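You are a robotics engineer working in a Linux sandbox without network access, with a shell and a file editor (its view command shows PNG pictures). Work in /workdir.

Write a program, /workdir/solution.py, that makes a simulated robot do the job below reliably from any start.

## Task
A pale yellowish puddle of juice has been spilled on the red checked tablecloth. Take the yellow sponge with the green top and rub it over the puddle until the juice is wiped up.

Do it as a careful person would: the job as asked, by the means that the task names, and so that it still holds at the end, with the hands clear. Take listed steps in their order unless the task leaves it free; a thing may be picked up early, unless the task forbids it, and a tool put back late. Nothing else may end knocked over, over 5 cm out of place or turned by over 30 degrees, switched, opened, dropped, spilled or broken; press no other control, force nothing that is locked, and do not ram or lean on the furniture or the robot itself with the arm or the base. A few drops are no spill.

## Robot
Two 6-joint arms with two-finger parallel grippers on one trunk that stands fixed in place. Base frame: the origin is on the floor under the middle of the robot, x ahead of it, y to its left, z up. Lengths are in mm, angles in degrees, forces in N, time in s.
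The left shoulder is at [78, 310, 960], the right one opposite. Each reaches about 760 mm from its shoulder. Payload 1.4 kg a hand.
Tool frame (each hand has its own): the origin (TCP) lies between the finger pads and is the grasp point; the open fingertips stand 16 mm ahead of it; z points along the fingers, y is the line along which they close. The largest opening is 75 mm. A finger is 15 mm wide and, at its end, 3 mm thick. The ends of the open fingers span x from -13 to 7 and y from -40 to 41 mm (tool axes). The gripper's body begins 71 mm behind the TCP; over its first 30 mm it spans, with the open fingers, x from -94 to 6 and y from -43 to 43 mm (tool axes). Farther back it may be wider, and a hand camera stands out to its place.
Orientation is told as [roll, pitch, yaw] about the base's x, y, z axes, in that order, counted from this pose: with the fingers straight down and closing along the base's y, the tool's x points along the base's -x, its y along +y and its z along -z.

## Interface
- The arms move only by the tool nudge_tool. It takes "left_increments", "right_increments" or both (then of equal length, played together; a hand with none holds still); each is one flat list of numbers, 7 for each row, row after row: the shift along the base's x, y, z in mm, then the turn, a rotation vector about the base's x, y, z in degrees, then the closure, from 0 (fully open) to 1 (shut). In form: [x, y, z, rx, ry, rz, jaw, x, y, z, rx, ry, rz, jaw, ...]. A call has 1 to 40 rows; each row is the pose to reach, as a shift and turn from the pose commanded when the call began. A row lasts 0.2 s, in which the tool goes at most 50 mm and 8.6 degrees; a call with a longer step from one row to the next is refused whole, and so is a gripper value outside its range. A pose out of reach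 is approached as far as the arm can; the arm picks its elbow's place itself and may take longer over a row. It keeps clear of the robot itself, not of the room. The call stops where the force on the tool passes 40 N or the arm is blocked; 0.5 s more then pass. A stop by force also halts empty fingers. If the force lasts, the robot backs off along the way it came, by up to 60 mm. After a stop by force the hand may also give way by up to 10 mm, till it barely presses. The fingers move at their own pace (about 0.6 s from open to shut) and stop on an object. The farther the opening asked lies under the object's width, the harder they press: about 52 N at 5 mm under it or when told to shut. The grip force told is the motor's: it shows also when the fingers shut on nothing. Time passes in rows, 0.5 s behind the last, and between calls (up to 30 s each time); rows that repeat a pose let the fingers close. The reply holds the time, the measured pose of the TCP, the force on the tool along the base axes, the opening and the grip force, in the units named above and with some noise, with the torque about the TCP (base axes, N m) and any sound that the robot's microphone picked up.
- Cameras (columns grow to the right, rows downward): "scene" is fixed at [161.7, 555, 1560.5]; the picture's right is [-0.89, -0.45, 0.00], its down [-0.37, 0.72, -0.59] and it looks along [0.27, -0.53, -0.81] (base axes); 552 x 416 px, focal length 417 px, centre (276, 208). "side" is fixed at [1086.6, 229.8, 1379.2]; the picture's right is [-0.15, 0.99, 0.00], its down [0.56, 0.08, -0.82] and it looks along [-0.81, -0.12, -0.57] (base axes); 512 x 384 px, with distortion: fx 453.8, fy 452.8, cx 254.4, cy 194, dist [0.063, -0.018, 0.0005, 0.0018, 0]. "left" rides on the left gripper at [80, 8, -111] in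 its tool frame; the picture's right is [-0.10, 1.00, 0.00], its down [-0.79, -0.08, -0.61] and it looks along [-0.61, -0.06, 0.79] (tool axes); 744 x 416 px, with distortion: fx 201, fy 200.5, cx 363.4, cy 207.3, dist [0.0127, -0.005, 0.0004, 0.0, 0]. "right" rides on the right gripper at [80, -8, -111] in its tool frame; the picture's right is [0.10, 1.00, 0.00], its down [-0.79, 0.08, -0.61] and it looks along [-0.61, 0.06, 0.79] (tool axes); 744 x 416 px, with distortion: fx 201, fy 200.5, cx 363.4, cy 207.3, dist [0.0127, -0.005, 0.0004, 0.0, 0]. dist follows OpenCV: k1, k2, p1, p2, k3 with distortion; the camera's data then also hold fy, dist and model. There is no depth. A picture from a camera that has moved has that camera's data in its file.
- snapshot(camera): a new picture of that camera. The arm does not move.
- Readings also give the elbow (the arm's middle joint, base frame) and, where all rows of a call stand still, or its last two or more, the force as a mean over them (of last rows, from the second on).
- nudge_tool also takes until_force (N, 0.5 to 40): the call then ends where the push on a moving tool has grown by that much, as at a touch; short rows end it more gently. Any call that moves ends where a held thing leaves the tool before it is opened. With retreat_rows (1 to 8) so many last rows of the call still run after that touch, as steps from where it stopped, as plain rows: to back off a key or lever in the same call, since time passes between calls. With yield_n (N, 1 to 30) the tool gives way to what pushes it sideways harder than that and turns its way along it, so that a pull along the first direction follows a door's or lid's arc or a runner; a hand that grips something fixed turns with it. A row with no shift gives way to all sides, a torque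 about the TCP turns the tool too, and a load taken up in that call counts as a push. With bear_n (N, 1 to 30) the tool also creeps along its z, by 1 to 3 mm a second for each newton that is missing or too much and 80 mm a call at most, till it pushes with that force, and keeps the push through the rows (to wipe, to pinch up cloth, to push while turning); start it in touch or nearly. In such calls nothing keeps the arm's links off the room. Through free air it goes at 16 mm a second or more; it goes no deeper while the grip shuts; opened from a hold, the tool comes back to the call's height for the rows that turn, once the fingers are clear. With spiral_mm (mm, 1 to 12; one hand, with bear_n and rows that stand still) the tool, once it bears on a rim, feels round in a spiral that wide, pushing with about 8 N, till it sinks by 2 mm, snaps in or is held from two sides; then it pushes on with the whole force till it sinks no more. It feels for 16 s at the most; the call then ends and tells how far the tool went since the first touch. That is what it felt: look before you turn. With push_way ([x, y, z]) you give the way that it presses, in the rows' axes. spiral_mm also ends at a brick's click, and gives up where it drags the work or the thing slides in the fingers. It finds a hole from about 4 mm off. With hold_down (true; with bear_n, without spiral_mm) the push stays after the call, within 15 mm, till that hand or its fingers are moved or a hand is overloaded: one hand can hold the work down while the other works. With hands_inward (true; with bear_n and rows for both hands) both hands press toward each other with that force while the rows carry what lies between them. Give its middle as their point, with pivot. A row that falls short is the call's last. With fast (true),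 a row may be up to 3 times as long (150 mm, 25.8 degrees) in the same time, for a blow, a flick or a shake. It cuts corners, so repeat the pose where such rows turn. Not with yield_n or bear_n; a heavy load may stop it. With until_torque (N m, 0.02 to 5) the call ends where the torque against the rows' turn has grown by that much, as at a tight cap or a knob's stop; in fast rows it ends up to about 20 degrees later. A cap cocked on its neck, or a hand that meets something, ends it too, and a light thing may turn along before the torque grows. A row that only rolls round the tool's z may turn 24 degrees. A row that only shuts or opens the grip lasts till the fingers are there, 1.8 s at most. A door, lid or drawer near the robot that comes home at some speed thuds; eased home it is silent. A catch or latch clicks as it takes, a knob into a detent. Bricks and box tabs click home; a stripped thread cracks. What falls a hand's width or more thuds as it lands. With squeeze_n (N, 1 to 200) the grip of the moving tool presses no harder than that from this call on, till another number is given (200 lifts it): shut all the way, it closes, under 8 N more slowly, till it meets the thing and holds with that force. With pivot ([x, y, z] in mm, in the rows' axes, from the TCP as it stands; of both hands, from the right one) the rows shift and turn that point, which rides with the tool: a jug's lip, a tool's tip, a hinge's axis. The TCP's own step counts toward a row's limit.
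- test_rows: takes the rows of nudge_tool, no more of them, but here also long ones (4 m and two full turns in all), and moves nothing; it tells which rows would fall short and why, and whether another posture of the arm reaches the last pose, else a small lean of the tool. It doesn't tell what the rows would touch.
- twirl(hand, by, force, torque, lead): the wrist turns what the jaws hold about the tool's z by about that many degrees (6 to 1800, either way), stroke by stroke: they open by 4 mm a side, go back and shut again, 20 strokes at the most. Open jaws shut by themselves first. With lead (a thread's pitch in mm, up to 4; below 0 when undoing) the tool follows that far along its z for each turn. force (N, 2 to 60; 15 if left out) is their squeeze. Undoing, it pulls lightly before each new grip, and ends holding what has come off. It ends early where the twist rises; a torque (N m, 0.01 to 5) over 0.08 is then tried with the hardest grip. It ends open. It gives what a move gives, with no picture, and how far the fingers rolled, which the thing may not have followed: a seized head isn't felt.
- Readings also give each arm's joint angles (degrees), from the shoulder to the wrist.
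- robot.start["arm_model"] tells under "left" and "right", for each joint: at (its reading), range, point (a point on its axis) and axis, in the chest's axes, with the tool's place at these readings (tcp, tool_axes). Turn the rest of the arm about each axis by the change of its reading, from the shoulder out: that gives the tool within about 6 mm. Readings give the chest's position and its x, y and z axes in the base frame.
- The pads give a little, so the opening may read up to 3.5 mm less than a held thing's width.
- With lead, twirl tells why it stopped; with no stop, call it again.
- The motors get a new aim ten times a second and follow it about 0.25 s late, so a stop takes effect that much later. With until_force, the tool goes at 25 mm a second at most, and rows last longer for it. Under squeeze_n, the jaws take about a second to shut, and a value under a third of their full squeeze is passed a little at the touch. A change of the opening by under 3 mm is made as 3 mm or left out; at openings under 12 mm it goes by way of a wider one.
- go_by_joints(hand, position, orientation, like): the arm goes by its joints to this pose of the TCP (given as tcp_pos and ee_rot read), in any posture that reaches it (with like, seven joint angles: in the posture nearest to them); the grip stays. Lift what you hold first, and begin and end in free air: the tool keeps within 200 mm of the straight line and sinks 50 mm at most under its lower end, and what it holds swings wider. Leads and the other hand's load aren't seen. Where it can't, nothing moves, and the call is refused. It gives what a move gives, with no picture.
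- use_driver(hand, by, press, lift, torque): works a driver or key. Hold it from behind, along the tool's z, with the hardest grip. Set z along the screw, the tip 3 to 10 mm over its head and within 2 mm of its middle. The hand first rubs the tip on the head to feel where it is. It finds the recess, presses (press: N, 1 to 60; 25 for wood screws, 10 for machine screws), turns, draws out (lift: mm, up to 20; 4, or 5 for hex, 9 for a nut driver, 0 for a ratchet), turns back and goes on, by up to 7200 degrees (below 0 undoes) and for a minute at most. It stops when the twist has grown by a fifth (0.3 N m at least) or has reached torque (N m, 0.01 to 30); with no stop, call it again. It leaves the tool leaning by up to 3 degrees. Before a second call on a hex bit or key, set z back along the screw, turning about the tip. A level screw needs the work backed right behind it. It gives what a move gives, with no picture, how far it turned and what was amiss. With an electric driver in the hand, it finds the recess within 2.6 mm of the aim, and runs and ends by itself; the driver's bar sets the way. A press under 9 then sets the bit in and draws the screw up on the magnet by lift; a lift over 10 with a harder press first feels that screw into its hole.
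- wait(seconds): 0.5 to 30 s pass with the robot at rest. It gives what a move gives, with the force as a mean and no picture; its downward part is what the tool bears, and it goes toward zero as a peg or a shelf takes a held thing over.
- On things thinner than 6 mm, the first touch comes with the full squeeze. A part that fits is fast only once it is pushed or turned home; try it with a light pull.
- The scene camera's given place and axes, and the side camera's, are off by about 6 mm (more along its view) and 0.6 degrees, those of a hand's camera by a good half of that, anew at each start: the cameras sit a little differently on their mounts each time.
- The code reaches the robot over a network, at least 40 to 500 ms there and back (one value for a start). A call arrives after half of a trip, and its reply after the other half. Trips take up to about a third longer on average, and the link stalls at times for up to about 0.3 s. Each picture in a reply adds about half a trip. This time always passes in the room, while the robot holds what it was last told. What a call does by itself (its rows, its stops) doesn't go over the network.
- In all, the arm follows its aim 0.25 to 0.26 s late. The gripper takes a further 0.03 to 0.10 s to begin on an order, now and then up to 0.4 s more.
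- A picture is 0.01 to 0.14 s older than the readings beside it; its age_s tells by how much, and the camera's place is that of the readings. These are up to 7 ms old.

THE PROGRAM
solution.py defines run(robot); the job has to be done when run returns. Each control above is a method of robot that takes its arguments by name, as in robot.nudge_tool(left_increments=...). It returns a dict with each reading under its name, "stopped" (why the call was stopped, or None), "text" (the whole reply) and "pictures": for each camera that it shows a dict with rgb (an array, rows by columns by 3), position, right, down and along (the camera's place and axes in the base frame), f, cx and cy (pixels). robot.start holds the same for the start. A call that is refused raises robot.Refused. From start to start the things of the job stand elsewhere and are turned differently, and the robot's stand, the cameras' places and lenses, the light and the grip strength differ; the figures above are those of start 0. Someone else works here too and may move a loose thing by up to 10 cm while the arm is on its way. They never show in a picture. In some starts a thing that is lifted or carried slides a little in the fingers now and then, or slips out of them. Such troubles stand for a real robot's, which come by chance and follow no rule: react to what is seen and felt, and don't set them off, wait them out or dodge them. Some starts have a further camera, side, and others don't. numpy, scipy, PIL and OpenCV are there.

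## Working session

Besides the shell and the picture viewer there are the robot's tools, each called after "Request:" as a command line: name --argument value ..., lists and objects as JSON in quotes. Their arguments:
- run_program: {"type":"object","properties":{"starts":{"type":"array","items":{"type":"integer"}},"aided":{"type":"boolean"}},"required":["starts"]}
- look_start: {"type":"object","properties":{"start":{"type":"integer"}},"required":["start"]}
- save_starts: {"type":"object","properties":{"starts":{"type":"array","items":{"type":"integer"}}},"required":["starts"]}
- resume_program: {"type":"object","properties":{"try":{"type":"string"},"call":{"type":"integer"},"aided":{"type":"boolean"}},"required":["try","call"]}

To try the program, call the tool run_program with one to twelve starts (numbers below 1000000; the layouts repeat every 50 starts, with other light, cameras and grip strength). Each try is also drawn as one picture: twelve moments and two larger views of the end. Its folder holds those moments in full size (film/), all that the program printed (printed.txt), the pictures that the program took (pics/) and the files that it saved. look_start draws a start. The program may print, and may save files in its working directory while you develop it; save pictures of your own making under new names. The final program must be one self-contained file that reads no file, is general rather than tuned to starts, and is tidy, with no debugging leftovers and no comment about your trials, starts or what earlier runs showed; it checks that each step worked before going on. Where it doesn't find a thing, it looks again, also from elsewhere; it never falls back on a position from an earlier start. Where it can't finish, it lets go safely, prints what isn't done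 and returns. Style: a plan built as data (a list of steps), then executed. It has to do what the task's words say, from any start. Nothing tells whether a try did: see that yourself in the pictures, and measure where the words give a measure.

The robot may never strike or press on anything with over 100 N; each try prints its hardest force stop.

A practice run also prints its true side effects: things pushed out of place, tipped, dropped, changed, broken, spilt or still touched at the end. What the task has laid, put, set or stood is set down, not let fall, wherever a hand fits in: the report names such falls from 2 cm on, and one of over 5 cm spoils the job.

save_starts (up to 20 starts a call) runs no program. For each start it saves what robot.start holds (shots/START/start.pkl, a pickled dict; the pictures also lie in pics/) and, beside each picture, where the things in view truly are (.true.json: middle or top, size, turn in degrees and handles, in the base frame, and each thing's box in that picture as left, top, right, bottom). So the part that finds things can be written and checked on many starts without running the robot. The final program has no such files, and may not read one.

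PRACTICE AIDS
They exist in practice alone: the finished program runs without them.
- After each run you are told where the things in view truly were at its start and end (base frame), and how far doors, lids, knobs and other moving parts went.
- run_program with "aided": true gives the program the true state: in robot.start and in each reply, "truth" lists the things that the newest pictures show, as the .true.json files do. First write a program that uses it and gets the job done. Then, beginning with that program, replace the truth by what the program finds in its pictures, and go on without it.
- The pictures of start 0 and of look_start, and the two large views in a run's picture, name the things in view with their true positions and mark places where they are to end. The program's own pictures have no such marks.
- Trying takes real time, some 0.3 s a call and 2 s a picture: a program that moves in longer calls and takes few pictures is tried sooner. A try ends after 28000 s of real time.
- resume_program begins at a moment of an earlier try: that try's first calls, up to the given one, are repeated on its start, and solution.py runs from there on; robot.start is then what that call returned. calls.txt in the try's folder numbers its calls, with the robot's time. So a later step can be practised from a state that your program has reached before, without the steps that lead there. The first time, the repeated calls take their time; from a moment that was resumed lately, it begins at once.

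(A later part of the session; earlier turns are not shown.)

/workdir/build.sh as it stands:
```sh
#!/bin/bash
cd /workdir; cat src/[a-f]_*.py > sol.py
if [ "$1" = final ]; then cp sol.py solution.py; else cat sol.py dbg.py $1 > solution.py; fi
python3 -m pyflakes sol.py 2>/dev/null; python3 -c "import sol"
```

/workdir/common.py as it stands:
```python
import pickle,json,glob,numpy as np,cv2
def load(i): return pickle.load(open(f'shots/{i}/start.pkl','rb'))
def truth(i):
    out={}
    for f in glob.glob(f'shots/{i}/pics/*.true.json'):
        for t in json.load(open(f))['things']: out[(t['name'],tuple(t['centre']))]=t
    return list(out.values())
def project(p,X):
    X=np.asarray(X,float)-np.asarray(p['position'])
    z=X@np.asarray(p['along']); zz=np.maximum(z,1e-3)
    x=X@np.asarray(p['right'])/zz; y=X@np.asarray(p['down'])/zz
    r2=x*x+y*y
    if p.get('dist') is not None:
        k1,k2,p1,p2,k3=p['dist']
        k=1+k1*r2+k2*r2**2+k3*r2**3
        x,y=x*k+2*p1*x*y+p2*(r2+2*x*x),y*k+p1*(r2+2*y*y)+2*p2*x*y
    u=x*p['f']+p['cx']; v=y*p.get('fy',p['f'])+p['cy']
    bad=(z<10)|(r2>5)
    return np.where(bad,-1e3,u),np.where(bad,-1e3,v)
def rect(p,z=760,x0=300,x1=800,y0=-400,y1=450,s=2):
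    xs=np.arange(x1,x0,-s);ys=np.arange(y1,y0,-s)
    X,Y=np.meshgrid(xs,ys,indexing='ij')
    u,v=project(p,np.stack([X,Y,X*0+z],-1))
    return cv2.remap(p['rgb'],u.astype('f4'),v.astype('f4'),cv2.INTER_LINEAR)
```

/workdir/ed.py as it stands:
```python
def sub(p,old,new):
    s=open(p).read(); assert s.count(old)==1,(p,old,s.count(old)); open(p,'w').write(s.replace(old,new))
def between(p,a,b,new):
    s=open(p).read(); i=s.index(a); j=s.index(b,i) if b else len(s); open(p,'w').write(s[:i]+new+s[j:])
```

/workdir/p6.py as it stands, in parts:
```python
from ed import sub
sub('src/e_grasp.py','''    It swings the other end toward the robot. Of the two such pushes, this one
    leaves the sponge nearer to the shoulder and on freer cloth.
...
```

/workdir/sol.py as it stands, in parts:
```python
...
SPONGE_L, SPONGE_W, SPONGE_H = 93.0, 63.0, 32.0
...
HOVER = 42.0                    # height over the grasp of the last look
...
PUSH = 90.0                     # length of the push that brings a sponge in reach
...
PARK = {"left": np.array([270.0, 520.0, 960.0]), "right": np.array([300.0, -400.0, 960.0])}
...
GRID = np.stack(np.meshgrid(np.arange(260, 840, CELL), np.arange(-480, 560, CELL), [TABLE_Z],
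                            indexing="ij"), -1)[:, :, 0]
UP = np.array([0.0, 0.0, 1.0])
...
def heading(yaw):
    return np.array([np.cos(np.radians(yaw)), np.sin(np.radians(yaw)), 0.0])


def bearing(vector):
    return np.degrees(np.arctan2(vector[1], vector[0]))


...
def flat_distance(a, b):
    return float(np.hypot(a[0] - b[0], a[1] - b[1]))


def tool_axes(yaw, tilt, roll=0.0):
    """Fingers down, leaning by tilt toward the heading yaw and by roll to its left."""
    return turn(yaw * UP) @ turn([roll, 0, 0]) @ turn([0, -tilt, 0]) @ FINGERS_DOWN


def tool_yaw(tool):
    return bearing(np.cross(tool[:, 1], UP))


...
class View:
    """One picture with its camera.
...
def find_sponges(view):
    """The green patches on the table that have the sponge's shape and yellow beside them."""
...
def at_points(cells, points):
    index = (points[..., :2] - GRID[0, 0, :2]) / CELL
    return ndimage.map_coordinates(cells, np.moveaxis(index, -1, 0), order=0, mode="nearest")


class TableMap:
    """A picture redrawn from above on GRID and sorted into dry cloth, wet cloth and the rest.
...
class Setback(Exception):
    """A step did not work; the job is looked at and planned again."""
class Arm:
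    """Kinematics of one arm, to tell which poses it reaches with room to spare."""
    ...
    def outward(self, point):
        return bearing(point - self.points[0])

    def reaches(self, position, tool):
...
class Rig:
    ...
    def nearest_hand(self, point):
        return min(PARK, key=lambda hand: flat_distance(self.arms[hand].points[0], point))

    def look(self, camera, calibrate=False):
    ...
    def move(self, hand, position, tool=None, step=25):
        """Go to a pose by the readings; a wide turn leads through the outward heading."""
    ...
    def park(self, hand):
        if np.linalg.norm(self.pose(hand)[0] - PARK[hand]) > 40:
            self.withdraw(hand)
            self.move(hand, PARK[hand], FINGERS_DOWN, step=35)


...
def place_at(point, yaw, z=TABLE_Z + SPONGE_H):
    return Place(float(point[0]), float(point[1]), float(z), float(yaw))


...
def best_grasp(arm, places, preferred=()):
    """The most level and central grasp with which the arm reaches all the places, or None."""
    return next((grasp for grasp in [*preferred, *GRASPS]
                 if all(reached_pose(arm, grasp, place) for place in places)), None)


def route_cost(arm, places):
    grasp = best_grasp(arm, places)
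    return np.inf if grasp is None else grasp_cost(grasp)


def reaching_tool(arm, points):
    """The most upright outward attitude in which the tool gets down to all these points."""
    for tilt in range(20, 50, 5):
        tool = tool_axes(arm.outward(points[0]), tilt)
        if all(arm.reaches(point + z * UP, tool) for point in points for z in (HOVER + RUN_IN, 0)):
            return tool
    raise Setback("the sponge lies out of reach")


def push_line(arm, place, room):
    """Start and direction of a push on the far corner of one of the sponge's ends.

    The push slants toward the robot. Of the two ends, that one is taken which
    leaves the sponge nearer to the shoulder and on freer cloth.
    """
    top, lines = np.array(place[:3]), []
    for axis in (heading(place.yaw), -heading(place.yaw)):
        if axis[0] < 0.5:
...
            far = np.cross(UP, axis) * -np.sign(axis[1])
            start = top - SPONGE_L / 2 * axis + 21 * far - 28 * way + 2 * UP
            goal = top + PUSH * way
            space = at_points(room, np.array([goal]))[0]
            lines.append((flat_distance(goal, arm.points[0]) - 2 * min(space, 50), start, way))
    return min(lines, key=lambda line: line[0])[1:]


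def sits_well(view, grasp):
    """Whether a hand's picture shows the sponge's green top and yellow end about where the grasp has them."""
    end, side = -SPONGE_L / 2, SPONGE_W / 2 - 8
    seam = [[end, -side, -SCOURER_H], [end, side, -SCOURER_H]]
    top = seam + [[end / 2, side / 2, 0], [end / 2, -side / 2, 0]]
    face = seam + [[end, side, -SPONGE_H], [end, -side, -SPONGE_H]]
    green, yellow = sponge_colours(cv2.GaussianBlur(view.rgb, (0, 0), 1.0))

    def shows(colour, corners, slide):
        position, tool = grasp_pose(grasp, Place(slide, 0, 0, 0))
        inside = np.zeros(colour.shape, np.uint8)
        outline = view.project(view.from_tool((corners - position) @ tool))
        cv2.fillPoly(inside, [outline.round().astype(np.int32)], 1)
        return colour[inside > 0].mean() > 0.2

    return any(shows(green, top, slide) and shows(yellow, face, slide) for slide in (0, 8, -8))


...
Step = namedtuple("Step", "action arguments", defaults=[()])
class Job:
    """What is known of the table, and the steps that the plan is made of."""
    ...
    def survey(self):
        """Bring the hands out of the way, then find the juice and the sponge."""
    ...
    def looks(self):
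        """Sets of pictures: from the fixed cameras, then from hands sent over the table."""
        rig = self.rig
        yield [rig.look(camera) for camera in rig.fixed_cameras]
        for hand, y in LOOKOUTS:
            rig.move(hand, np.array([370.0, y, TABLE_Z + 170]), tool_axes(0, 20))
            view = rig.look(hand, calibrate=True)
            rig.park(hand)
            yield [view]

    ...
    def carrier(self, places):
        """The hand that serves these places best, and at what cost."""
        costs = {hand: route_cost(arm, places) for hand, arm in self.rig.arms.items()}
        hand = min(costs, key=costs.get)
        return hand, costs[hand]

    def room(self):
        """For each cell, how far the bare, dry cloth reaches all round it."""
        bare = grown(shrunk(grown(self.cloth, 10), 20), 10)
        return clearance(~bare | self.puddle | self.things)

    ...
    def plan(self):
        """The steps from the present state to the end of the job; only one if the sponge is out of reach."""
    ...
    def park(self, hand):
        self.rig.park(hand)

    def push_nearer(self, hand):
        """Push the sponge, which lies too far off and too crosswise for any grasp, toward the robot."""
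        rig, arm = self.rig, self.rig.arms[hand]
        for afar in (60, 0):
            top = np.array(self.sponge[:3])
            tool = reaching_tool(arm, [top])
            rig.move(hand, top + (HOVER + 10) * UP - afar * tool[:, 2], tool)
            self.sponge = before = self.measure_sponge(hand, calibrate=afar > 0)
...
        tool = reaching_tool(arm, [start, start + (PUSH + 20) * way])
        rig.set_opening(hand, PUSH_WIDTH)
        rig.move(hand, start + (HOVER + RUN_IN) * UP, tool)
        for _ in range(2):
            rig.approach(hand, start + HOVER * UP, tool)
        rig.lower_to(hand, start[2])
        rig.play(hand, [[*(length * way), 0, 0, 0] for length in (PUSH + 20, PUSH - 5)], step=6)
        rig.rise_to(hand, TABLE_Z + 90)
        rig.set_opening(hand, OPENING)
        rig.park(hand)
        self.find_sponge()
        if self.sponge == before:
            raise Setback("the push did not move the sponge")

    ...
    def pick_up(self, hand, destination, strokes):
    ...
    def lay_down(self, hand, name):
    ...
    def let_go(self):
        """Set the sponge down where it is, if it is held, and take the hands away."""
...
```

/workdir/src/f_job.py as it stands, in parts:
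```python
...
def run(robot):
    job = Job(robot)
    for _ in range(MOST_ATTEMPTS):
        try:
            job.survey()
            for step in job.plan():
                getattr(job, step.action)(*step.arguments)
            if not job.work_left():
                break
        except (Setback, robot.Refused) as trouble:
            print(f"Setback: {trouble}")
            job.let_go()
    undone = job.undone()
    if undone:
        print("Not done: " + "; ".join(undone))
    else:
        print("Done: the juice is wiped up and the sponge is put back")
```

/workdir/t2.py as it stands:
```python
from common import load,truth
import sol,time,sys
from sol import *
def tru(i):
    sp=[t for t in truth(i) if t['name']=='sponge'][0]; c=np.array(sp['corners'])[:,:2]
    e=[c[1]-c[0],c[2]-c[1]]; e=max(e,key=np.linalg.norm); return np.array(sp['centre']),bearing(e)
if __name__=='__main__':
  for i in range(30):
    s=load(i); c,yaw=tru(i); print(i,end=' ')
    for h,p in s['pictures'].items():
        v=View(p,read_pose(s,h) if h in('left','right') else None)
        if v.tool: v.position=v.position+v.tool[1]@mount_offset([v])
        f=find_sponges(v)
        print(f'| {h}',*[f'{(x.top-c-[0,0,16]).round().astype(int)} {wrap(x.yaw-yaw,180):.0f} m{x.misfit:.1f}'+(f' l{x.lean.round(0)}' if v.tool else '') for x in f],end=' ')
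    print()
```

Request:
run_program --starts '[33,83,133,333,383]'

```text
start 33: the program ran to its end; ended at 288 s after 153 calls; force stops 0; side effects: none; picture: runs/035_start33/film.png
truly, at the start (base frame, mm): sponge middle [604.0, 181.0, 776.0]; chilli middle [708.0, -85.0, 763.0], turned -89.0 degrees; candle middle [690.0, 415.0, 782.0], turned -90.0 degrees; chilli middle [709.0, -51.0, 764.0], turned -90.0 degrees; turmeric root middle [709.0, -184.0, 768.0], turned -90.0 degrees; turmeric root middle [698.0, -231.0, 768.0], turned -90.0 degrees
truly, at the end (base frame, mm): sponge middle [580.0, 267.0, 776.0]; white lid middle [705.0, -335.0, 875.0], turned -90.0 degrees; empty jar middle [705.0, -335.0, 819.0], turned -90.0 degrees
Done: the juice is wiped up and the sponge is put back

start 83: the program ran to its end; ended at 237 s after 151 calls; force stops 0; side effects: none; picture: runs/035_start83/film.png
truly, at the start (base frame, mm): sponge middle [604.0, 181.0, 776.0]; ginger slice middle [699.0, 269.0, 768.0], turned -20.0 degrees; turmeric slice middle [702.0, 170.0, 768.0], turned 120.0 degrees; turmeric slice middle [697.0, 136.0, 767.0], turned 50.0 degrees; ginger slice middle [704.0, 297.0, 773.0], turned -170.0 degrees; ginger slice middle [702.0, 298.0, 768.0], turned -90.0 degrees
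truly, at the end (base frame, mm): sponge middle [580.0, 267.0, 776.0]; empty jar middle [705.0, -335.0, 819.0], turned -90.0 degrees
Done: the juice is wiped up and the sponge is put back

start 133: the program ran to its end; ended at 217 s after 149 calls; force stops 0; side effects: none; picture: runs/035_start133/film.png
truly, at the start (base frame, mm): sponge middle [604.0, 181.0, 776.0]; ginger slice middle [699.0, 269.0, 768.0], turned -20.0 degrees; ginger slice middle [704.0, 298.0, 773.0], turned -170.0 degrees; ginger slice middle [702.0, 298.0, 768.0], turned -90.0 degrees; turmeric slice middle [702.0, 170.0, 768.0], turned 120.0 degrees; turmeric slice middle [697.0, 136.0, 767.0], turned 50.0 degrees; white saucer middle [715.0, 280.0, 769.0], turned -90.0 degrees; candle middle [690.0, 415.0, 782.0], turned -90.0 degrees; ginger slice middle [727.0, 259.0, 767.0], turned 50.0 degrees; turmeric slice middle [719.0, 153.0, 773.0], turned -170.0 degrees; blue saucer middle [715.0, 145.0, 769.0], turned -90.0 degrees; turmeric slice middle [717.0, 150.0, 768.0], turned -90.0 degrees; ginger slice middle [733.0, 290.0, 768.0], turned 120.0 degrees; turmeric slice middle [726.0, 128.0, 769.0], turned -20.0 degrees; chilli middle [708.0, -85.0, 763.0], turned -89.0 degrees; chilli middle [709.0, -51.0, 764.0], turned -90.0 degrees
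truly, at the end (base frame, mm): sponge middle [582.0, 269.0, 776.0]; empty jar middle [705.0, -335.0, 819.0], turned -90.0 degrees
Done: the juice is wiped up and the sponge is put back

start 333: the program ran to its end; ended at 250 s after 149 calls; force stops 0; side effects: none; picture: runs/035_start333/film.png
truly, at the start (base frame, mm): sponge middle [604.0, 181.0, 776.0]; ginger slice middle [699.0, 269.0, 768.0], turned -20.0 degrees; turmeric slice middle [702.0, 170.0, 768.0], turned 120.0 degrees; turmeric slice middle [697.0, 136.0, 767.0], turned 50.0 degrees; ginger slice middle [704.0, 297.0, 773.0], turned -170.0 degrees; ginger slice middle [702.0, 298.0, 768.0], turned -90.0 degrees; turmeric slice middle [719.0, 153.0, 773.0], turned -170.0 degrees; blue saucer middle [715.0, 145.0, 769.0], turned -90.0 degrees; white saucer middle [715.0, 280.0, 769.0], turned -90.0 degrees; turmeric slice middle [718.0, 150.0, 768.0], turned -90.0 degrees; ginger slice middle [727.0, 259.0, 767.0], turned 50.0 degrees; turmeric slice middle [726.0, 128.0, 769.0], turned -20.0 degrees; candle middle [690.0, 415.0, 782.0], turned -90.0 degrees; ginger slice middle [733.0, 290.0, 768.0], turned 120.0 degrees; chilli middle [709.0, 47.0, 764.0], turned -90.0 degrees; chilli middle [708.0, -85.0, 763.0], turned -89.0 degrees
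truly, at the end (base frame, mm): sponge middle [582.0, 270.0, 776.0]; white lid middle [705.0, -335.0, 875.0], turned -90.0 degrees; empty jar middle [705.0, -335.0, 819.0], turned -90.0 degrees
Done: the juice is wiped up and the sponge is put back

start 383: the program ran to its end; ended at 253 s after 151 calls; force stops 0; side effects: none; picture: runs/035_start383/film.png
truly, at the start (base frame, mm): sponge middle [604.0, 181.0, 776.0]; turmeric slice middle [697.0, 136.0, 767.0], turned 50.0 degrees; turmeric slice middle [702.0, 170.0, 768.0], turned 120.0 degrees; ginger slice middle [699.0, 269.0, 768.0], turned -20.0 degrees; ginger slice middle [704.0, 297.0, 773.0], turned -170.0 degrees; ginger slice middle [702.0, 298.0, 768.0], turned -90.0 degrees; turmeric slice middle [719.0, 153.0, 773.0], turned -170.0 degrees; blue saucer middle [715.0, 145.0, 769.0], turned -90.0 degrees; turmeric slice middle [718.0, 150.0, 768.0], turned -90.0 degrees; white saucer middle [715.0, 280.0, 769.0], turned -90.0 degrees; turmeric slice middle [726.0, 128.0, 769.0], turned -20.0 degrees; ginger slice middle [727.0, 259.0, 767.0], turned 50.0 degrees; chilli middle [709.0, 47.0, 764.0], turned -90.0 degrees; chilli middle [708.0, -85.0, 763.0], turned -89.0 degrees; chilli middle [709.0, -51.0, 764.0], turned -90.0 degrees; chilli middle [709.0, -23.0, 763.0], turned -95.0 degrees
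truly, at the end (base frame, mm): sponge middle [586.0, 269.0, 776.0]; white lid middle [705.0, -335.0, 875.0], turned -90.0 degrees; empty jar middle [705.0, -335.0, 819.0], turned -90.0 degrees
Done: the juice is wiped up and the sponge is put back
```

```bash
cd /workdir && for d in runs/035_*; do echo $d; grep -E "plan|find_sponge|find_juice|EXC" $d/trace.txt | uniq | cut -c1-80; grep -m1 check_hold $d/trace.txt | cut -c1-200; done
```

```text
runs/035_start133
[12.9] find_sponge -> P(599,188,792.0,83)  
[12.9] plan -> push_nearer(left)  
[42.9] find_sponge -> P(579,279,792.0,74)  
[42.9] plan -> park(right) pick_up(left,handover,()) lay_down(left,handover) par
[180.0] find_juice -> (0, None)  
[64.4] check_hold left ->  @[583.5, 261.3, 791.0] [-5.4, -20.1, 73.2] F[1.0, 0.2, 2.4] g36.2/8.6 0 Grasp(tilt=20, roll=-4, back=0) 
runs/035_start33
[14.9] find_sponge -> P(617,187,792.0,84)  
[14.9] plan -> push_nearer(left)  
[52.5] find_sponge -> P(594,273,792.0,69)  
[52.5] plan -> park(right) pick_up(left,handover,()) lay_down(left,handover) par
[235.7] find_juice -> (0, None)  
[79.7] check_hold left ->  @[582.5, 256.0, 789.8] [-0.8, -30.2, 69.0] F[1.1, -0.6, 2.8] g37.4/7.9 0 Grasp(tilt=30, roll=0, back=0) 
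runs/035_start333
[14.5] find_sponge -> P(607,176,792.0,82)  
[14.5] plan -> push_nearer(left)  
[47.9] find_sponge -> P(587,267,792.0,68)  
[47.9] plan -> park(right) pick_up(left,handover,()) lay_down(left,handover) par
[206.7] find_juice -> (0, None)  
[75.5] check_hold left ->  @[583.7, 260.9, 787.6] [-0.1, -25.1, 64.3] F[-2.1, 0.3, 2.0] g37.4/8.7 0 Grasp(tilt=25, roll=0, back=0) 
runs/035_start383
[14.8] find_sponge -> P(601,179,792.0,83)  
[14.8] plan -> push_nearer(left)  
[49.3] find_sponge -> P(584,269,792.0,68)  
[49.3] plan -> park(right) pick_up(left,handover,()) lay_down(left,handover) par
[206.6] find_juice -> (0, None)  
[73.0] check_hold left ->  @[581.3, 260.8, 793.5] [-4.3, -25.1, 65.9] F[-3.2, 0.4, 2.3] g37.4/7.1 0 Grasp(tilt=25, roll=-4, back=0) 
runs/035_start83
[13.7] find_sponge -> P(609,183,792.0,83)  
[13.7] plan -> push_nearer(left)  
[46.0] find_sponge -> P(588,273,792.0,72)  
[46.0] plan -> park(right) pick_up(left,handover,()) lay_down(left,handover) par
[197.4] find_juice -> (0, None)  
[70.2] check_hold left ->  @[582.0, 260.2, 796.1] [-4.7, -25.2, 70.6] F[-8.4, 1.8, 1.7] g35.8/7.2 0 Grasp(tilt=25, roll=-4, back=0) 
```

```bash
cd /workdir && python3 - <<'EOF'
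from t2 import *
from sol import *
for i in range(30):
    st=load(i); f=[s for c in('scene','side') if c in st['pictures'] for s in find_sponges(View(st['pictures'][c]))]
    if f and f[0].top[0]>520: print(i,f[0].top[:2].round(),round(f[0].yaw),end=' | ')
EOF
cat > e8.py <<'EOF'

def run(robot):
    job=Job(robot); job.survey()
    hand=job.rig.nearest_hand(job.sponge); far=job.sponge.x>600 and abs(job.sponge.y)<60
    if far and abs(job.sponge.yaw)<60:
        # lay it crosswise first
        for yaw in(80,-80,70,-70):
          for x in(600,590,580,570):
            job.places['t']=place_at((x,job.sponge.y+20),yaw)
            h,c=job.carrier([job.sponge,job.places['t']])
            if c<np.inf: break
          if c<np.inf: break
        job.pick_up(h,'t',()); job.lay_down(h,'t'); job.park(h); del job.places['home']
    print('before',hand,np.round(job.sponge))
    try: job.push_nearer(hand)
    except Setback as e: print(e); job.let_go()
    print('after',np.round(job.sponge))
EOF
```

```text
0 [521.  -4.] 54 | 4 [561. 102.] 19 | 5 [618.  49.] -11 | 7 [639.   8.] 4 | 9 [545. 239.] -76 | 10 [536. 286.] 55 | 11 [535.  73.] -52 | 12 [553. 275.] -1 | 14 [557.  69.] -59 | 17 [527. 200.] 74 | 20 [584. 216.] 47 | 23 [609. 170.] -26 | 24 [604. 236.] 64 | 25 [639. 301.] 1 | 27 [608. -32.] 22 | 29 [556. 190.] -43 | 
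```

```bash
cd /workdir && sed -i 's/sponge is put back")/sponge is laid down")/' src/f_job.py && ./build.sh e8.py
```

```text
(no output)
```

Request:
run_program --starts '[5,7,27,9,24,14]'

```text
start 5: the program ran to its end; ended at 93 s after 53 calls; force stops 0; side effects: none; picture: runs/036_start5/film.png
truly, at the start (base frame, mm): sponge middle [619.0, 44.0, 776.0]; chilli middle [758.0, -135.0, 763.0], turned -89.0 degrees; chilli middle [759.0, -102.0, 764.0], turned -90.0 degrees; turmeric root middle [759.0, -234.0, 768.0], turned -90.0 degrees; turmeric root middle [748.0, -281.0, 768.0], turned -90.0 degrees
truly, at the end (base frame, mm): sponge middle [548.0, 162.0, 776.0]
before left [579.  71. 796.  81.]
after [553. 169. 792.  77.]

start 7: the program crashed; ended at 23 s after 11 calls; force stops 0; side effects: sponge was laid on the spill, not wiped over it; picture: runs/036_start7/film.png
truly, at the start (base frame, mm): sponge middle [642.0, 13.0, 776.0]
truly, at the end (base frame, mm): sponge middle [642.0, 13.0, 776.0]; turmeric slice middle [747.0, 36.0, 767.0], turned 50.0 degrees; chilli middle [759.0, -53.0, 764.0], turned -90.0 degrees; chilli middle [758.0, -84.0, 763.0], turned -93.0 degrees; turmeric slice middle [752.0, 70.0, 768.0], turned 120.0 degrees; blue saucer middle [765.0, 45.0, 769.0], turned -90.0 degrees; turmeric slice middle [769.0, 53.0, 773.0], turned -170.0 degrees; turmeric slice middle [768.0, 50.0, 768.0], turned -90.0 degrees; turmeric slice middle [776.0, 28.0, 769.0], turned -20.0 degrees; chilli middle [759.0, -123.0, 763.0], turned -95.0 degrees; chilli middle [759.0, -152.0, 764.0], turned -90.0 degrees; chilli middle [758.0, -185.0, 763.0], turned -89.0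 degrees; ginger slice middle [749.0, 169.0, 768.0], turned -20.0 degrees; ginger slice middle [777.0, 159.0, 767.0], turned 50.0 degrees; white saucer middle [765.0, 180.0, 769.0], turned -90.0 degrees; ginger slice middle [754.0, 197.0, 773.0], turned -170.0 degrees
Traceback (most recent call last):
  File "solution.py", line 1140, in run
    job.pick_up(h,'t',()); job.lay_down(h,'t'); job.park(h); del job.places['home']
    ~~~~~~~~~~~^^^^^^^^^^
  File "solution.py", line 1103, in g
    try: r=f(self,*a,**k); return r
           ~^^^^^^^^^^^^^
  File "solution.py", line 993, in pick_up
    self.rest_z = self.hover(hand, goals)[2]
                  ~~~~~~~~~~^^^^^^^^^^^^^
  File "solution.py", line 974, in hover
    raise Setback(f"the sponge lies out of the {hand} hand's reach")
<run_path>.Setback: the sponge lies out of the right hand's reach

start 27: the program ran to its end; ended at 98 s after 54 calls; force stops 0; side effects: none; picture: runs/036_start27/film.png
truly, at the start (base frame, mm): sponge middle [608.0, -22.0, 776.0]
truly, at the end (base frame, mm): sponge middle [571.0, 77.0, 776.0]
before right [602.  -3. 795.  79.]
after [571.  75. 792.  83.]

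start 9: the program ran to its end; ended at 50 s after 26 calls; force stops 0; side effects: sponge was laid on the spill, not wiped over it; picture: runs/036_start9/film.png
truly, at the start (base frame, mm): sponge middle [544.0, 246.0, 776.0]; chilli middle [708.0, -185.0, 763.0], turned -89.0 degrees; chilli middle [709.0, -151.0, 764.0], turned -90.0 degrees; chilli middle [709.0, -123.0, 763.0], turned -95.0 degrees; chilli middle [708.0, -84.0, 763.0], turned -93.0 degrees; chilli middle [709.0, -53.0, 764.0], turned -90.0 degrees; turmeric root middle [709.0, -284.0, 768.0], turned -90.0 degrees; turmeric root middle [698.0, -331.0, 768.0], turned -90.0 degrees; turmeric slice middle [697.0, 36.0, 767.0], turned 50.0 degrees; blue saucer middle [715.0, 45.0, 769.0], turned -90.0 degrees; turmeric slice middle [726.0, 28.0, 769.0], turned -20.0 degrees; turmeric slice middle [702.0, 70.0, 768.0], turned 120.0 degrees; turmeric slice middle [719.0, 53.0, 773.0], turned -170.0 degrees; turmeric slice middle [718.0, 50.0, 768.0], turned -90.0 degrees; lemon wedge middle [721.0, 531.0, 770.0], turned -85.0 degrees; white lid middle [705.0, -435.0, 875.0], turned -90.0 degrees
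truly, at the end (base frame, mm): sponge middle [501.0, 319.0, 776.0]; white lid middle [705.0, -435.0, 875.0], turned -90.0 degrees; empty jar middle [705.0, -435.0, 819.0], turned -90.0 degrees; turmeric root middle [698.0, -331.0, 768.0], turned -90.0 degrees
before left [541. 244. 792. -76.]
after [498. 317. 792. -51.]

start 24: the program ran to its end; ended at 47 s after 26 calls; force stops 0; side effects: sponge was laid on the spill, not wiped over it; picture: runs/036_start24/film.png
truly, at the start (base frame, mm): sponge middle [629.0, 237.0, 776.0]
truly, at the end (base frame, mm): sponge middle [625.0, 318.0, 776.0]
before left [616. 233. 792.  64.]
after [612. 315. 792.  35.]

start 14: the program ran to its end; ended at 51 s after 26 calls; force stops 0; side effects: sponge was laid on the spill, not wiped over it; picture: runs/036_start14/film.png
truly, at the start (base frame, mm): sponge middle [565.0, 71.0, 776.0]
truly, at the end (base frame, mm): sponge middle [509.0, 138.0, 776.0]
before left [568.  77. 792. -60.]
after [514. 144. 792. -33.]
```

```bash
cd /workdir && ./build.sh && cat > t32.py <<'EOF'
from t2 import *
import sol, multiprocessing as mp, copy, collections
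from sol import *
def job(i):
    class R:
        start=load(i)
        def snapshot(s,camera): return {'pictures':{camera:s.start['pictures'][camera]}}
    j=Job(R()); j.rig.park=lambda h:None
    j.look_down_on=lambda c: [TableMap(j.rig.look('side'))]
    j.survey(); j.looks=lambda: iter([]); return j
def f(i):
    try: j=job(i)
    except Exception as e: return [f'{i} skip {e!r}'],collections.Counter()
    rng=np.random.default_rng(i); out=[]; C=collections.Counter(); pud=GRID[j.puddle].mean(0)
    for k in range(22):
        P=place_at((rng.uniform(400,650) if k%2 else rng.uniform(570,650),pud[1]+rng.uniform(110,520)),rng.uniform(-90,90))
        j.sponge=P; j.places={}
        p=j.plan(); lying=P; ok=True
        if p[0].action=='push_nearer':
            C['push']+=1
            try:
                arm=j.rig.arms[p[0].arguments[0]]; reaching_tool(arm,[np.array(P[:3])]); s,w=push_line(arm,P,j.room()); reaching_tool(arm,[s,s+110*w])
                if abs(P.yaw)<55: out.append(f'{i} odd push {np.round(P)}')
            except Setback: out.append(f'{i} push impossible {np.round(P)}')
            continue
        for s in p:
            if s.action=='pick_up':
                ok&=best_grasp(j.rig.arms[s.arguments[0]],[lying,*s.arguments[2],j.places.get(s.arguments[1],P)]) is not None
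            if s.action=='lay_down': lying=j.places.get(s.arguments[1],P)
        C['ok' if ok else 'bad']+=1
        if not ok: out.append(f"{i} pud {pud[:2].round()} BAD {np.round(P)} ho {np.round(j.places.get('handover',0))} {[s.arguments[0] for s in p if s.action=='pick_up']}")
    return out,C
if __name__=='__main__':
    T=collections.Counter()
    for o,C in mp.Pool(2).imap(f,[0,5,7,9,12,14,21,24,25,27]):
        for l in o: print(l,flush=True)
        T+=C
    print(T)
EOF
time python3 t32.py
```

```text
9 push impossible [633. -12. 792.  78.]
9 push impossible [634.  46. 792.  40.]
12 skip AttributeError("'R' object has no attribute 'nudge_tool'")
24 push impossible [640.  94. 792.  44.]
24 push impossible [645.  72. 792.  55.]
Counter({'ok': 177, 'push': 21})
real	1m35.181s
user	2m57.597s
sys	0m0.863s
```

```bash
cd /workdir && cat > p7.py <<'EOF'
from ed import sub
def cut(path,a,b,new):
    s=open(path).read(); i=s.index(a); j=s.index(b,i); open(path,'w').write(s[:i]+new+s[j:])
cut('src/e_grasp.py','def reaching_tool','def sits_well','''def reaching_tool(arm, points):
    """The most upright outward attitude in which the tool gets down to all these points, or None."""
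    tools = (tool_axes(arm.outward(points[0]), tilt) for tilt in range(20, 50, 5))
    return next((tool for tool in tools
                 if all(arm.reaches(point + z * UP, tool) for point in points for z in (HOVER, 0))), None)


def plan_push(arm, place, room):
    """Start, direction and tool attitude of a push on the far corner of one of the sponge's ends.

    The push runs sideways and slants toward the robot. Of the two ends, that one
    is taken which leaves the sponge nearer to the shoulder and on freer cloth.
    """
    top, pushes = np.array(place[:3]), []
    for axis in (heading(place.yaw), -heading(place.yaw)):
        way = heading(bearing([min(axis[0], -0.33), axis[1]]))
        far = np.cross(axis, UP) * np.sign(axis[1])
        start = top - SPONGE_L / 2 * axis + 21 * far - 34 * way + 2 * UP
        goal = top + PUSH * way
        tool = reaching_tool(arm, [start, start + PUSH * way])
        if axis[0] < 0.85 and tool is not None:
            space = np.minimum(at_points(room, np.array([start, goal])), [25, 50]).sum()
            pushes.append((flat_distance(goal, arm.points[0]) - 2 * space, start, way, tool))
    if not pushes:
        raise Setback("the sponge lies out of reach")
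    return min(pushes, key=lambda push: push[0])[1:]


''')
sub('src/f_job.py','''            top = np.array(self.sponge[:3])
            tool = reaching_tool(arm, [top])
''','''            top, tool = np.array(self.sponge[:3]), plan_push(arm, self.sponge, room)[2]
            top -= 15 * heading(tool_yaw(tool))
''')
sub('src/f_job.py','''        rig, arm = self.rig, self.rig.arms[hand]
        for afar in''','''        rig, arm, room = self.rig, self.rig.arms[hand], self.room()
        for afar in''')
sub('src/f_job.py','''        start, way = push_line(arm, before, self.room())
        tool = reaching_tool(arm, [start, start + (PUSH + 20) * way])
''','''        start, way, tool = plan_push(arm, before, room)
''')
sub('src/f_job.py','(PUSH + 20, PUSH - 5)','(PUSH + 25, PUSH)')
sub('src/f_job.py','''            top, tool = np.array(self.sponge[:3]), plan_push(arm, self.sponge, room)[2]
            top -= 15 * heading(tool_yaw(tool))
            rig.move(hand, top + (HOVER + 10) * UP - afar * tool[:, 2], tool)
''','''            tool = plan_push(arm, self.sponge, room)[2]
            rig.move(hand, self.sponge[:3] + HOVER * UP - afar * tool[:, 2], tool)
''')
sub('src/f_job.py','for afar in (60, 0):','for afar in (75, 20):')
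sub('src/f_job.py','calibrate=afar > 0)','calibrate=True)')
s=open('t32.py').read()
s=s.replace("reaching_tool(arm,[np.array(P[:3])]); s,w=push_line(arm,P,j.room()); reaching_tool(arm,[s,s+110*w])","s,w,t=plan_push(arm,P,j.room())")
s=s.replace("out.append(f'{i} odd push {np.round(P)}')","out.append(f'{i} odd push {np.round(P)} {s.round()} {w.round(2)}')")
open('t32.py','w').write(s)
EOF
python3 p7.py; ./build.sh; awk 'length>112' sol.py; time python3 t32.py
```

```text
9 odd push [634.  46. 792.  40.] [628. -30. 794.] [-0.46  0.89  0.  ]
12 skip AttributeError("'R' object has no attribute 'nudge_tool'")
24 odd push [640.  94. 792.  44.] [635.  16. 794.] [-0.43  0.9   0.  ]
24 push impossible [645.  72. 792.  55.]
Counter({'ok': 177, 'push': 21})
real	1m20.056s
user	2m24.628s
sys	0m0.675s
```

```bash
cd /workdir && cat > e9.py <<'EOF'

_plan=Job.plan
def _forced(self):
    if not hasattr(self,'forced'):
        self.forced=True; return [Step("push_nearer",(self.rig.nearest_hand(self.sponge),))]
    return _plan(self)
Job.plan=_forced
EOF
./build.sh e9.py
```

```text
(no output)
```

Request:
run_program --starts '[33,433,24,20,14,27]'

```text
start 33: the program ran to its end; ended at 280 s after 144 calls; force stops 0; side effects: none; picture: runs/037_start33/film.png
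truly, at the start (base frame, mm): sponge middle [604.0, 181.0, 776.0]; chilli middle [708.0, -85.0, 763.0], turned -89.0 degrees; candle middle [690.0, 415.0, 782.0], turned -90.0 degrees; chilli middle [709.0, -51.0, 764.0], turned -90.0 degrees; turmeric root middle [709.0, -184.0, 768.0], turned -90.0 degrees; turmeric root middle [698.0, -231.0, 768.0], turned -90.0 degrees
truly, at the end (base frame, mm): sponge middle [597.0, 270.0, 776.0]; white lid middle [705.0, -335.0, 875.0], turned -90.0 degrees; empty jar middle [705.0, -335.0, 819.0], turned -90.0 degrees
Done: the juice is wiped up and the sponge is laid down

start 433: the program ran to its end; ended at 229 s after 151 calls; force stops 0; side effects: none; picture: runs/037_start433/film.png
truly, at the start (base frame, mm): sponge middle [604.0, 181.0, 776.0]; chilli middle [708.0, -85.0, 763.0], turned -89.0 degrees; chilli middle [709.0, -51.0, 764.0], turned -90.0 degrees; chilli middle [709.0, -23.0, 763.0], turned -95.0 degrees; ginger slice middle [699.0, 269.0, 768.0], turned -20.0 degrees; chilli middle [708.0, 16.0, 763.0], turned -93.0 degrees; turmeric slice middle [702.0, 170.0, 768.0], turned 120.0 degrees; turmeric root middle [709.0, -184.0, 768.0], turned -90.0 degrees; ginger slice middle [704.0, 297.0, 773.0], turned -170.0 degrees; turmeric slice middle [697.0, 136.0, 767.0], turned 50.0 degrees; ginger slice middle [702.0, 298.0, 768.0], turned -90.0 degrees; turmeric root middle [698.0, -231.0, 768.0], turned -90.0 degrees; chilli middle [709.0, 47.0, 764.0], turned -90.0 degrees
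truly, at the end (base frame, mm): sponge middle [593.0, 269.0, 776.0]; empty jar middle [705.0, -335.0, 819.0], turned -90.0 degrees
Done: the juice is wiped up and the sponge is laid down

start 24: the program ran to its end; ended at 242 s after 148 calls; force stops 0; side effects: none; picture: runs/037_start24/film.png
truly, at the start (base frame, mm): sponge middle [629.0, 237.0, 776.0]
truly, at the end (base frame, mm): sponge middle [619.0, 318.0, 776.0]
Done: the juice is wiped up and the sponge is laid down

start 20: the program ran to its end; ended at 288 s after 149 calls; force stops 0; side effects: none; picture: runs/037_start20/film.png
truly, at the start (base frame, mm): sponge middle [589.0, 217.0, 776.0]; ginger slice middle [699.0, 269.0, 768.0], turned -20.0 degrees
truly, at the end (base frame, mm): sponge middle [585.0, 283.0, 776.0]; white lid middle [705.0, -335.0, 875.0], turned -90.0 degrees; empty jar middle [705.0, -335.0, 819.0], turned -90.0 degrees
Done: the juice is wiped up and the sponge is laid down

start 14: the program ran to its end; ended at 252 s after 150 calls; force stops 0; side effects: none; picture: runs/037_start14/film.png
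truly, at the start (base frame, mm): sponge middle [565.0, 71.0, 776.0]
truly, at the end (base frame, mm): sponge middle [493.0, 136.0, 776.0]
Done: the juice is wiped up and the sponge is laid down

start 27: the program ran to its end; ended at 122 s after 70 calls; force stops 0; side effects: none; picture: runs/037_start27/film.png
truly, at the start (base frame, mm): sponge middle [608.0, -22.0, 776.0]
truly, at the end (base frame, mm): sponge middle [605.0, -24.0, 776.0]
Setback: the sponge lies out of reach
Done: the juice is wiped up and the sponge is laid down
```

```bash
cd /workdir && for d in runs/037_*; do echo $d; grep -E "plan|find_sponge|find_juice|EXC" $d/trace.txt | uniq | cut -c1-80; done; python3 t12.py 037
```

```text
runs/037_start14
[15.2] find_sponge -> P(568,77,792.0,-60)  
[50.3] find_sponge -> P(511,138,792.0,-21)  
[50.3] plan -> park(right) pick_up(left,handover,()) lay_down(left,handover) par
[205.4] find_juice -> (0, None)  (1.6s)
runs/037_start20
[16.4] find_sponge -> P(586,222,792.0,48)  
[53.9] find_sponge -> P(586,289,792.0,10)  
[53.9] plan -> park(right) pick_up(left,handover,()) lay_down(left,handover) par
[235.1] find_juice -> (0, None)  
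runs/037_start24
[13.2] find_sponge -> P(616,233,792.0,64)  
[47.0] find_sponge -> P(613,316,792.0,31)  
[47.0] plan -> park(right) pick_up(left,handover,()) lay_down(left,handover) par
[196.6] find_juice -> (0, None)  
runs/037_start27
[13.0] find_sponge -> P(608,-25,792.0,22)  
[13.0] push_nearer right -> EXC  
[13.0] find_sponge -> P(608,-25,792.0,22)  
[13.0] plan -> park(left) pick_up(right,home,[P(559,-252,792.0,8)]) wipe() lay_d
[120.3] find_juice -> (0, None)  
runs/037_start33
[14.9] find_sponge -> P(617,187,792.0,84)  
[51.7] find_sponge -> P(606,278,792.0,53)  
[51.7] plan -> park(right) pick_up(left,handover,()) lay_down(left,handover) par
[227.9] find_juice -> (0, None)  
runs/037_start433
[13.5] find_sponge -> P(600,187,792.0,82)  
[44.2] find_sponge -> P(593,277,792.0,55)  
[44.2] plan -> park(right) pick_up(left,handover,()) lay_down(left,handover) par
[189.1] find_juice -> (0, None)  
```

View /workdir/m.png

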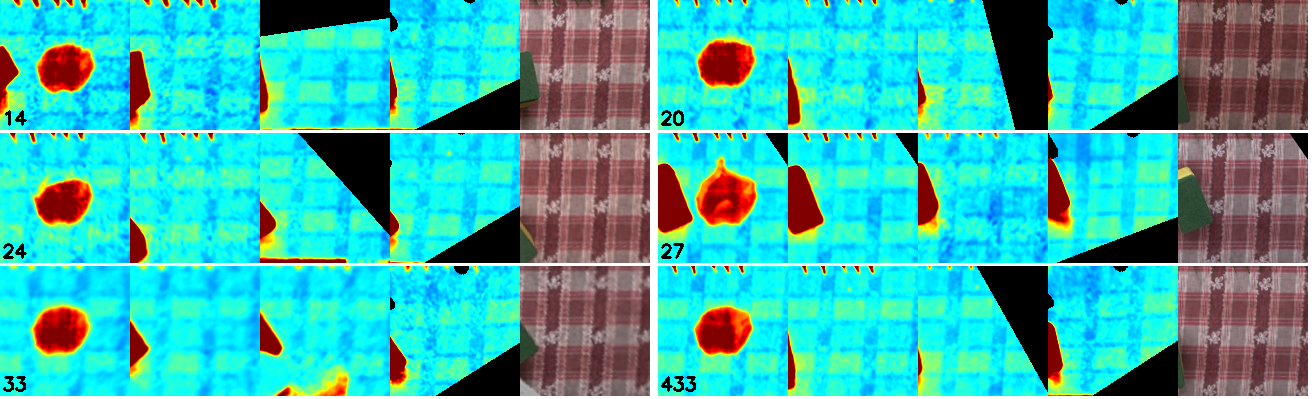

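```bash
cd /workdir && ./build.sh final && cp solution.py final_candidate_2.py && wc -l solution.py && grep -nE "open\(|pickle|trace|truth|start [0-9]|run [0-9]" solution.py; sed -n '/def reaching_tool/,/def sits_well/p;/    def room/,/    def hover/p;/    def undone/,$p' solution.py
```

```text
1087 solution.py
def reaching_tool(arm, points):
    """The most upright outward attitude in which the tool gets down to all these points, or None."""
    tools = (tool_axes(arm.outward(points[0]), tilt) for tilt in range(20, 50, 5))
    return next((tool for tool in tools
                 if all(arm.reaches(point + z * UP, tool) for point in points for z in (HOVER, 0))), None)


def plan_push(arm, place, room):
    """Start, direction and tool attitude of a push on the far corner of one of the sponge's ends.

    The push runs sideways and slants toward the robot. Of the two ends, that one
    is taken which leaves the sponge nearer to the shoulder and on freer cloth.
    """
    top, pushes = np.array(place[:3]), []
    for axis in (heading(place.yaw), -heading(place.yaw)):
        way = heading(bearing([min(axis[0], -0.33), axis[1]]))
        far = np.cross(axis, UP) * np.sign(axis[1])
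        start = top - SPONGE_L / 2 * axis + 21 * far - 34 * way + 2 * UP
        goal = top + PUSH * way
        tool = reaching_tool(arm, [start, start + PUSH * way])
        if axis[0] < 0.85 and tool is not None:
            space = np.minimum(at_points(room, np.array([start, goal])), [25, 50]).sum()
            pushes.append((flat_distance(goal, arm.points[0]) - 2 * space, start, way, tool))
    if not pushes:
        raise Setback("the sponge lies out of reach")
    return min(pushes, key=lambda push: push[0])[1:]


def sits_well(view, grasp):
    def room(self):
        """For each cell, how far the bare, dry cloth reaches all round it."""
        bare = grown(shrunk(grown(self.cloth, 10), 20), 10)
        return clearance(~bare | self.puddle | self.things)

    def handover_place(self, home, strokes):
        """A place on bare cloth beside the puddle that suits both the wiping hand and a carrier."""
        arm, middle = self.rig.arms[self.wiper], GRID[self.puddle].mean(0)
        side, room = -np.sign(arm.points[0, 1]), self.room()
        best, least = None, np.inf
        for nearer, aside, yaw in product((10, 35, 60, 85), (130, 160, 190, 220), (-15, 10, 35)):
            place = place_at(middle + [-nearer, side * aside, 0], side * yaw)
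            space = at_points(room, np.array([place]))[0]
            cost = route_cost(arm, [*strokes, place]) if space > 62 else np.inf
            cost += (max(100 - space, 0) / 25) ** 2
            if cost < least:
                cost += self.carrier([home, self.sponge, place])[1]
            if cost < least:
                best, least = place, cost
        return best

    def find_handover(self, home, strokes):
        """Find a handover place, mapping more of the cloth as long as there is none."""
        place, looks = self.handover_place(home, strokes), self.looks()
        while place is None and (views := next(looks, None)) is not None:
            for table in map(TableMap, views):
                self.cloth |= table.cloth | table.sponge
            place = self.handover_place(home, strokes)
        return place

    def must_wipe(self):
        return self.juice.any() and self.wipes < MOST_WIPES

    def astray(self):
        return "home" in self.places and not same_place(self.sponge, self.places["home"], *IN_PLACE)

    def work_left(self):
        return self.must_wipe() or self.astray()

    def fetch(self, hand, destination, strokes=()):
        return [Step("park", (OTHER[hand],)), Step("pick_up", (hand, destination, strokes))]

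    def transfer(self, source, name, target):
        hand, _ = self.carrier([source, target])
        return self.fetch(hand, name) + [Step("lay_down", (hand, name))]

    def plan(self):
        """The steps from the present state to the end of the job; only one if the sponge is out of reach."""
        steps, lying = [], self.sponge
        if self.work_left() and self.carrier([lying])[1] == np.inf:
            return [Step("push_nearer", (self.rig.nearest_hand(lying),))]
        home = self.places.get("home", lying)
        if self.must_wipe():
            arm, rest, target = self.rig.arms[self.wiper], "home", home
            strokes = [lane[end] for lane in self.lanes() for end in (0, len(lane) // 2, -1)]
            if route_cost(arm, [*strokes, lying, home]) > route_cost(arm, strokes) + 1.5:
                handover = self.find_handover(home, strokes)
                if handover is not None:
                    rest, target = "handover", handover
                    self.places[rest] = target
            if route_cost(arm, [*strokes, lying, target]) > route_cost(arm, [*strokes, target]) + 1.5:
                steps += self.transfer(lying, rest, target)
            steps += self.fetch(self.wiper, rest, strokes)
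            steps += [Step("wipe"), Step("lay_down", (self.wiper, rest)), Step("check_cloth")]
            lying = target
        if not same_place(lying, home, *IN_PLACE):
            steps += self.transfer(lying, "home", home)
        return steps + [Step("park", (hand,)) for hand in PARK]

    # Steps

    def park(self, hand):
        self.rig.park(hand)

    def push_nearer(self, hand):
        """Push the sponge, which lies too far off and too crosswise for any grasp, toward the robot."""
        rig, arm, room = self.rig, self.rig.arms[hand], self.room()
        for afar in (75, 20):
            tool = plan_push(arm, self.sponge, room)[2]
            rig.move(hand, self.sponge[:3] + HOVER * UP - afar * tool[:, 2], tool)
            self.sponge = before = self.measure_sponge(hand, calibrate=True)
        start, way, tool = plan_push(arm, before, room)
        rig.set_opening(hand, PUSH_WIDTH)
        rig.move(hand, start + (HOVER + RUN_IN) * UP, tool)
        for _ in range(2):
            rig.approach(hand, start + HOVER * UP, tool)
        rig.lower_to(hand, start[2])
        rig.play(hand, [[*(length * way), 0, 0, 0] for length in (PUSH + 25, PUSH)], step=6)
        rig.rise_to(hand, TABLE_Z + 90)
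        rig.set_opening(hand, OPENING)
        rig.park(hand)
        self.find_sponge()
        if self.sponge == before:
            raise Setback("the push did not move the sponge")

    def hover(self, hand, goals):
    def undone(self):
        left = []
        if self.juice is None or self.juice.any():
            left.append("the juice is not all wiped up")
        if self.astray():
            left.append("the sponge is not back in its place")
        return left


def run(robot):
    job = Job(robot)
    for _ in range(MOST_ATTEMPTS):
        try:
            job.survey()
            for step in job.plan():
                getattr(job, step.action)(*step.arguments)
            if not job.work_left():
                break
        except (Setback, robot.Refused) as trouble:
            print(f"Setback: {trouble}")
            job.let_go()
    undone = job.undone()
    if undone:
        print("Not done: " + "; ".join(undone))
    else:
        print("Done: the juice is wiped up and the sponge is laid down")
```

```bash
cd /workdir && cat > t33.py <<'EOF'
from t2 import *
from sol import *
st=load(0); A={h:Arm(st,h) for h in PARK}
for i,(x,y,yaw) in {7:(642,13,4),25:(635,302,1),24:(629,237,64),5:(619,44,-11),27:(608,-22,22),23:(608,171,-26),20:(589,217,47)}.items():
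    print(i,[ [round(route_cost(a,[place_at((x+d,y),yaw)]),1) for a in A.values()] for d in(0,10,20,30,40)])
EOF
python3 t33.py; for d in runs/*_start7 runs/*_start57 runs/*_start24 runs/*_start74; do [ -f $d/trace.txt ] && { echo $d; grep -E "find_sponge|measure_sponge" $d/trace.txt | head -4 | cut -d'>' -f2 | tr '\n' ' '; echo; }; done
```

```text
7 [[5.3, 7.6], [7.6, inf], [inf, inf], [inf, inf], [inf, inf]]
25 [[0.3, inf], [0.7, inf], [0.7, inf], [1.2, inf], [1.2, inf]]
24 [[3.3, inf], [4.5, inf], [inf, inf], [inf, inf], [inf, inf]]
5 [[1.2, inf], [1.9, inf], [1.9, inf], [1.9, inf], [2.7, inf]]
27 [[inf, 1.2], [inf, 1.2], [inf, 1.9], [inf, 1.9], [inf, 2.7]]
23 [[0.3, inf], [0.3, inf], [0.7, inf], [0.7, inf], [1.2, inf]]
20 [[0.1, inf], [0.3, inf], [0.7, inf], [1.2, inf], [1.3, inf]]
runs/011_start7
 P(644,11,792.0,4)    P(644,14,788.6,5)    P(646,17,788.9,5)    P(646,16,789.0,5)   
runs/017_start7
 P(639,9,792.0,4)    P(644,14,788.5,5)    P(644,13,789.8,5)    P(644,14,789.4,5)   
runs/021_start7
 P(639,9,792.0,4)    P(644,13,788.6,5)    P(644,13,789.9,5)    P(644,13,789.8,5)   
runs/036_start7
 P(644,11,792.0,4)    P(638,25,803.8,4)   
runs/011_start24
 P(616,233,792.0,64)    P(625,241,791.3,64)    P(627,240,790.6,64)    P(628,235,790.9,64)   
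runs/012_start24

runs/013_start24

runs/014_start24
 P(616,233,792.0,64)    P(625,240,790.4,64)    P(628,236,790.8,64)    P(627,236,791.1,64)   
runs/021_start24
 P(616,233,792.0,64)    P(626,239,790.7,64)    P(627,237,791.1,64)    P(627,236,791.1,64)   
runs/036_start24
 P(616,233,792.0,64)    P(629,232,788.4,66)    P(629,235,789.9,66)    P(612,315,792.0,35)   
runs/037_start24
 P(616,233,792.0,64)    P(630,232,789.4,66)    P(628,235,790.7,66)    P(613,316,792.0,31)   
```

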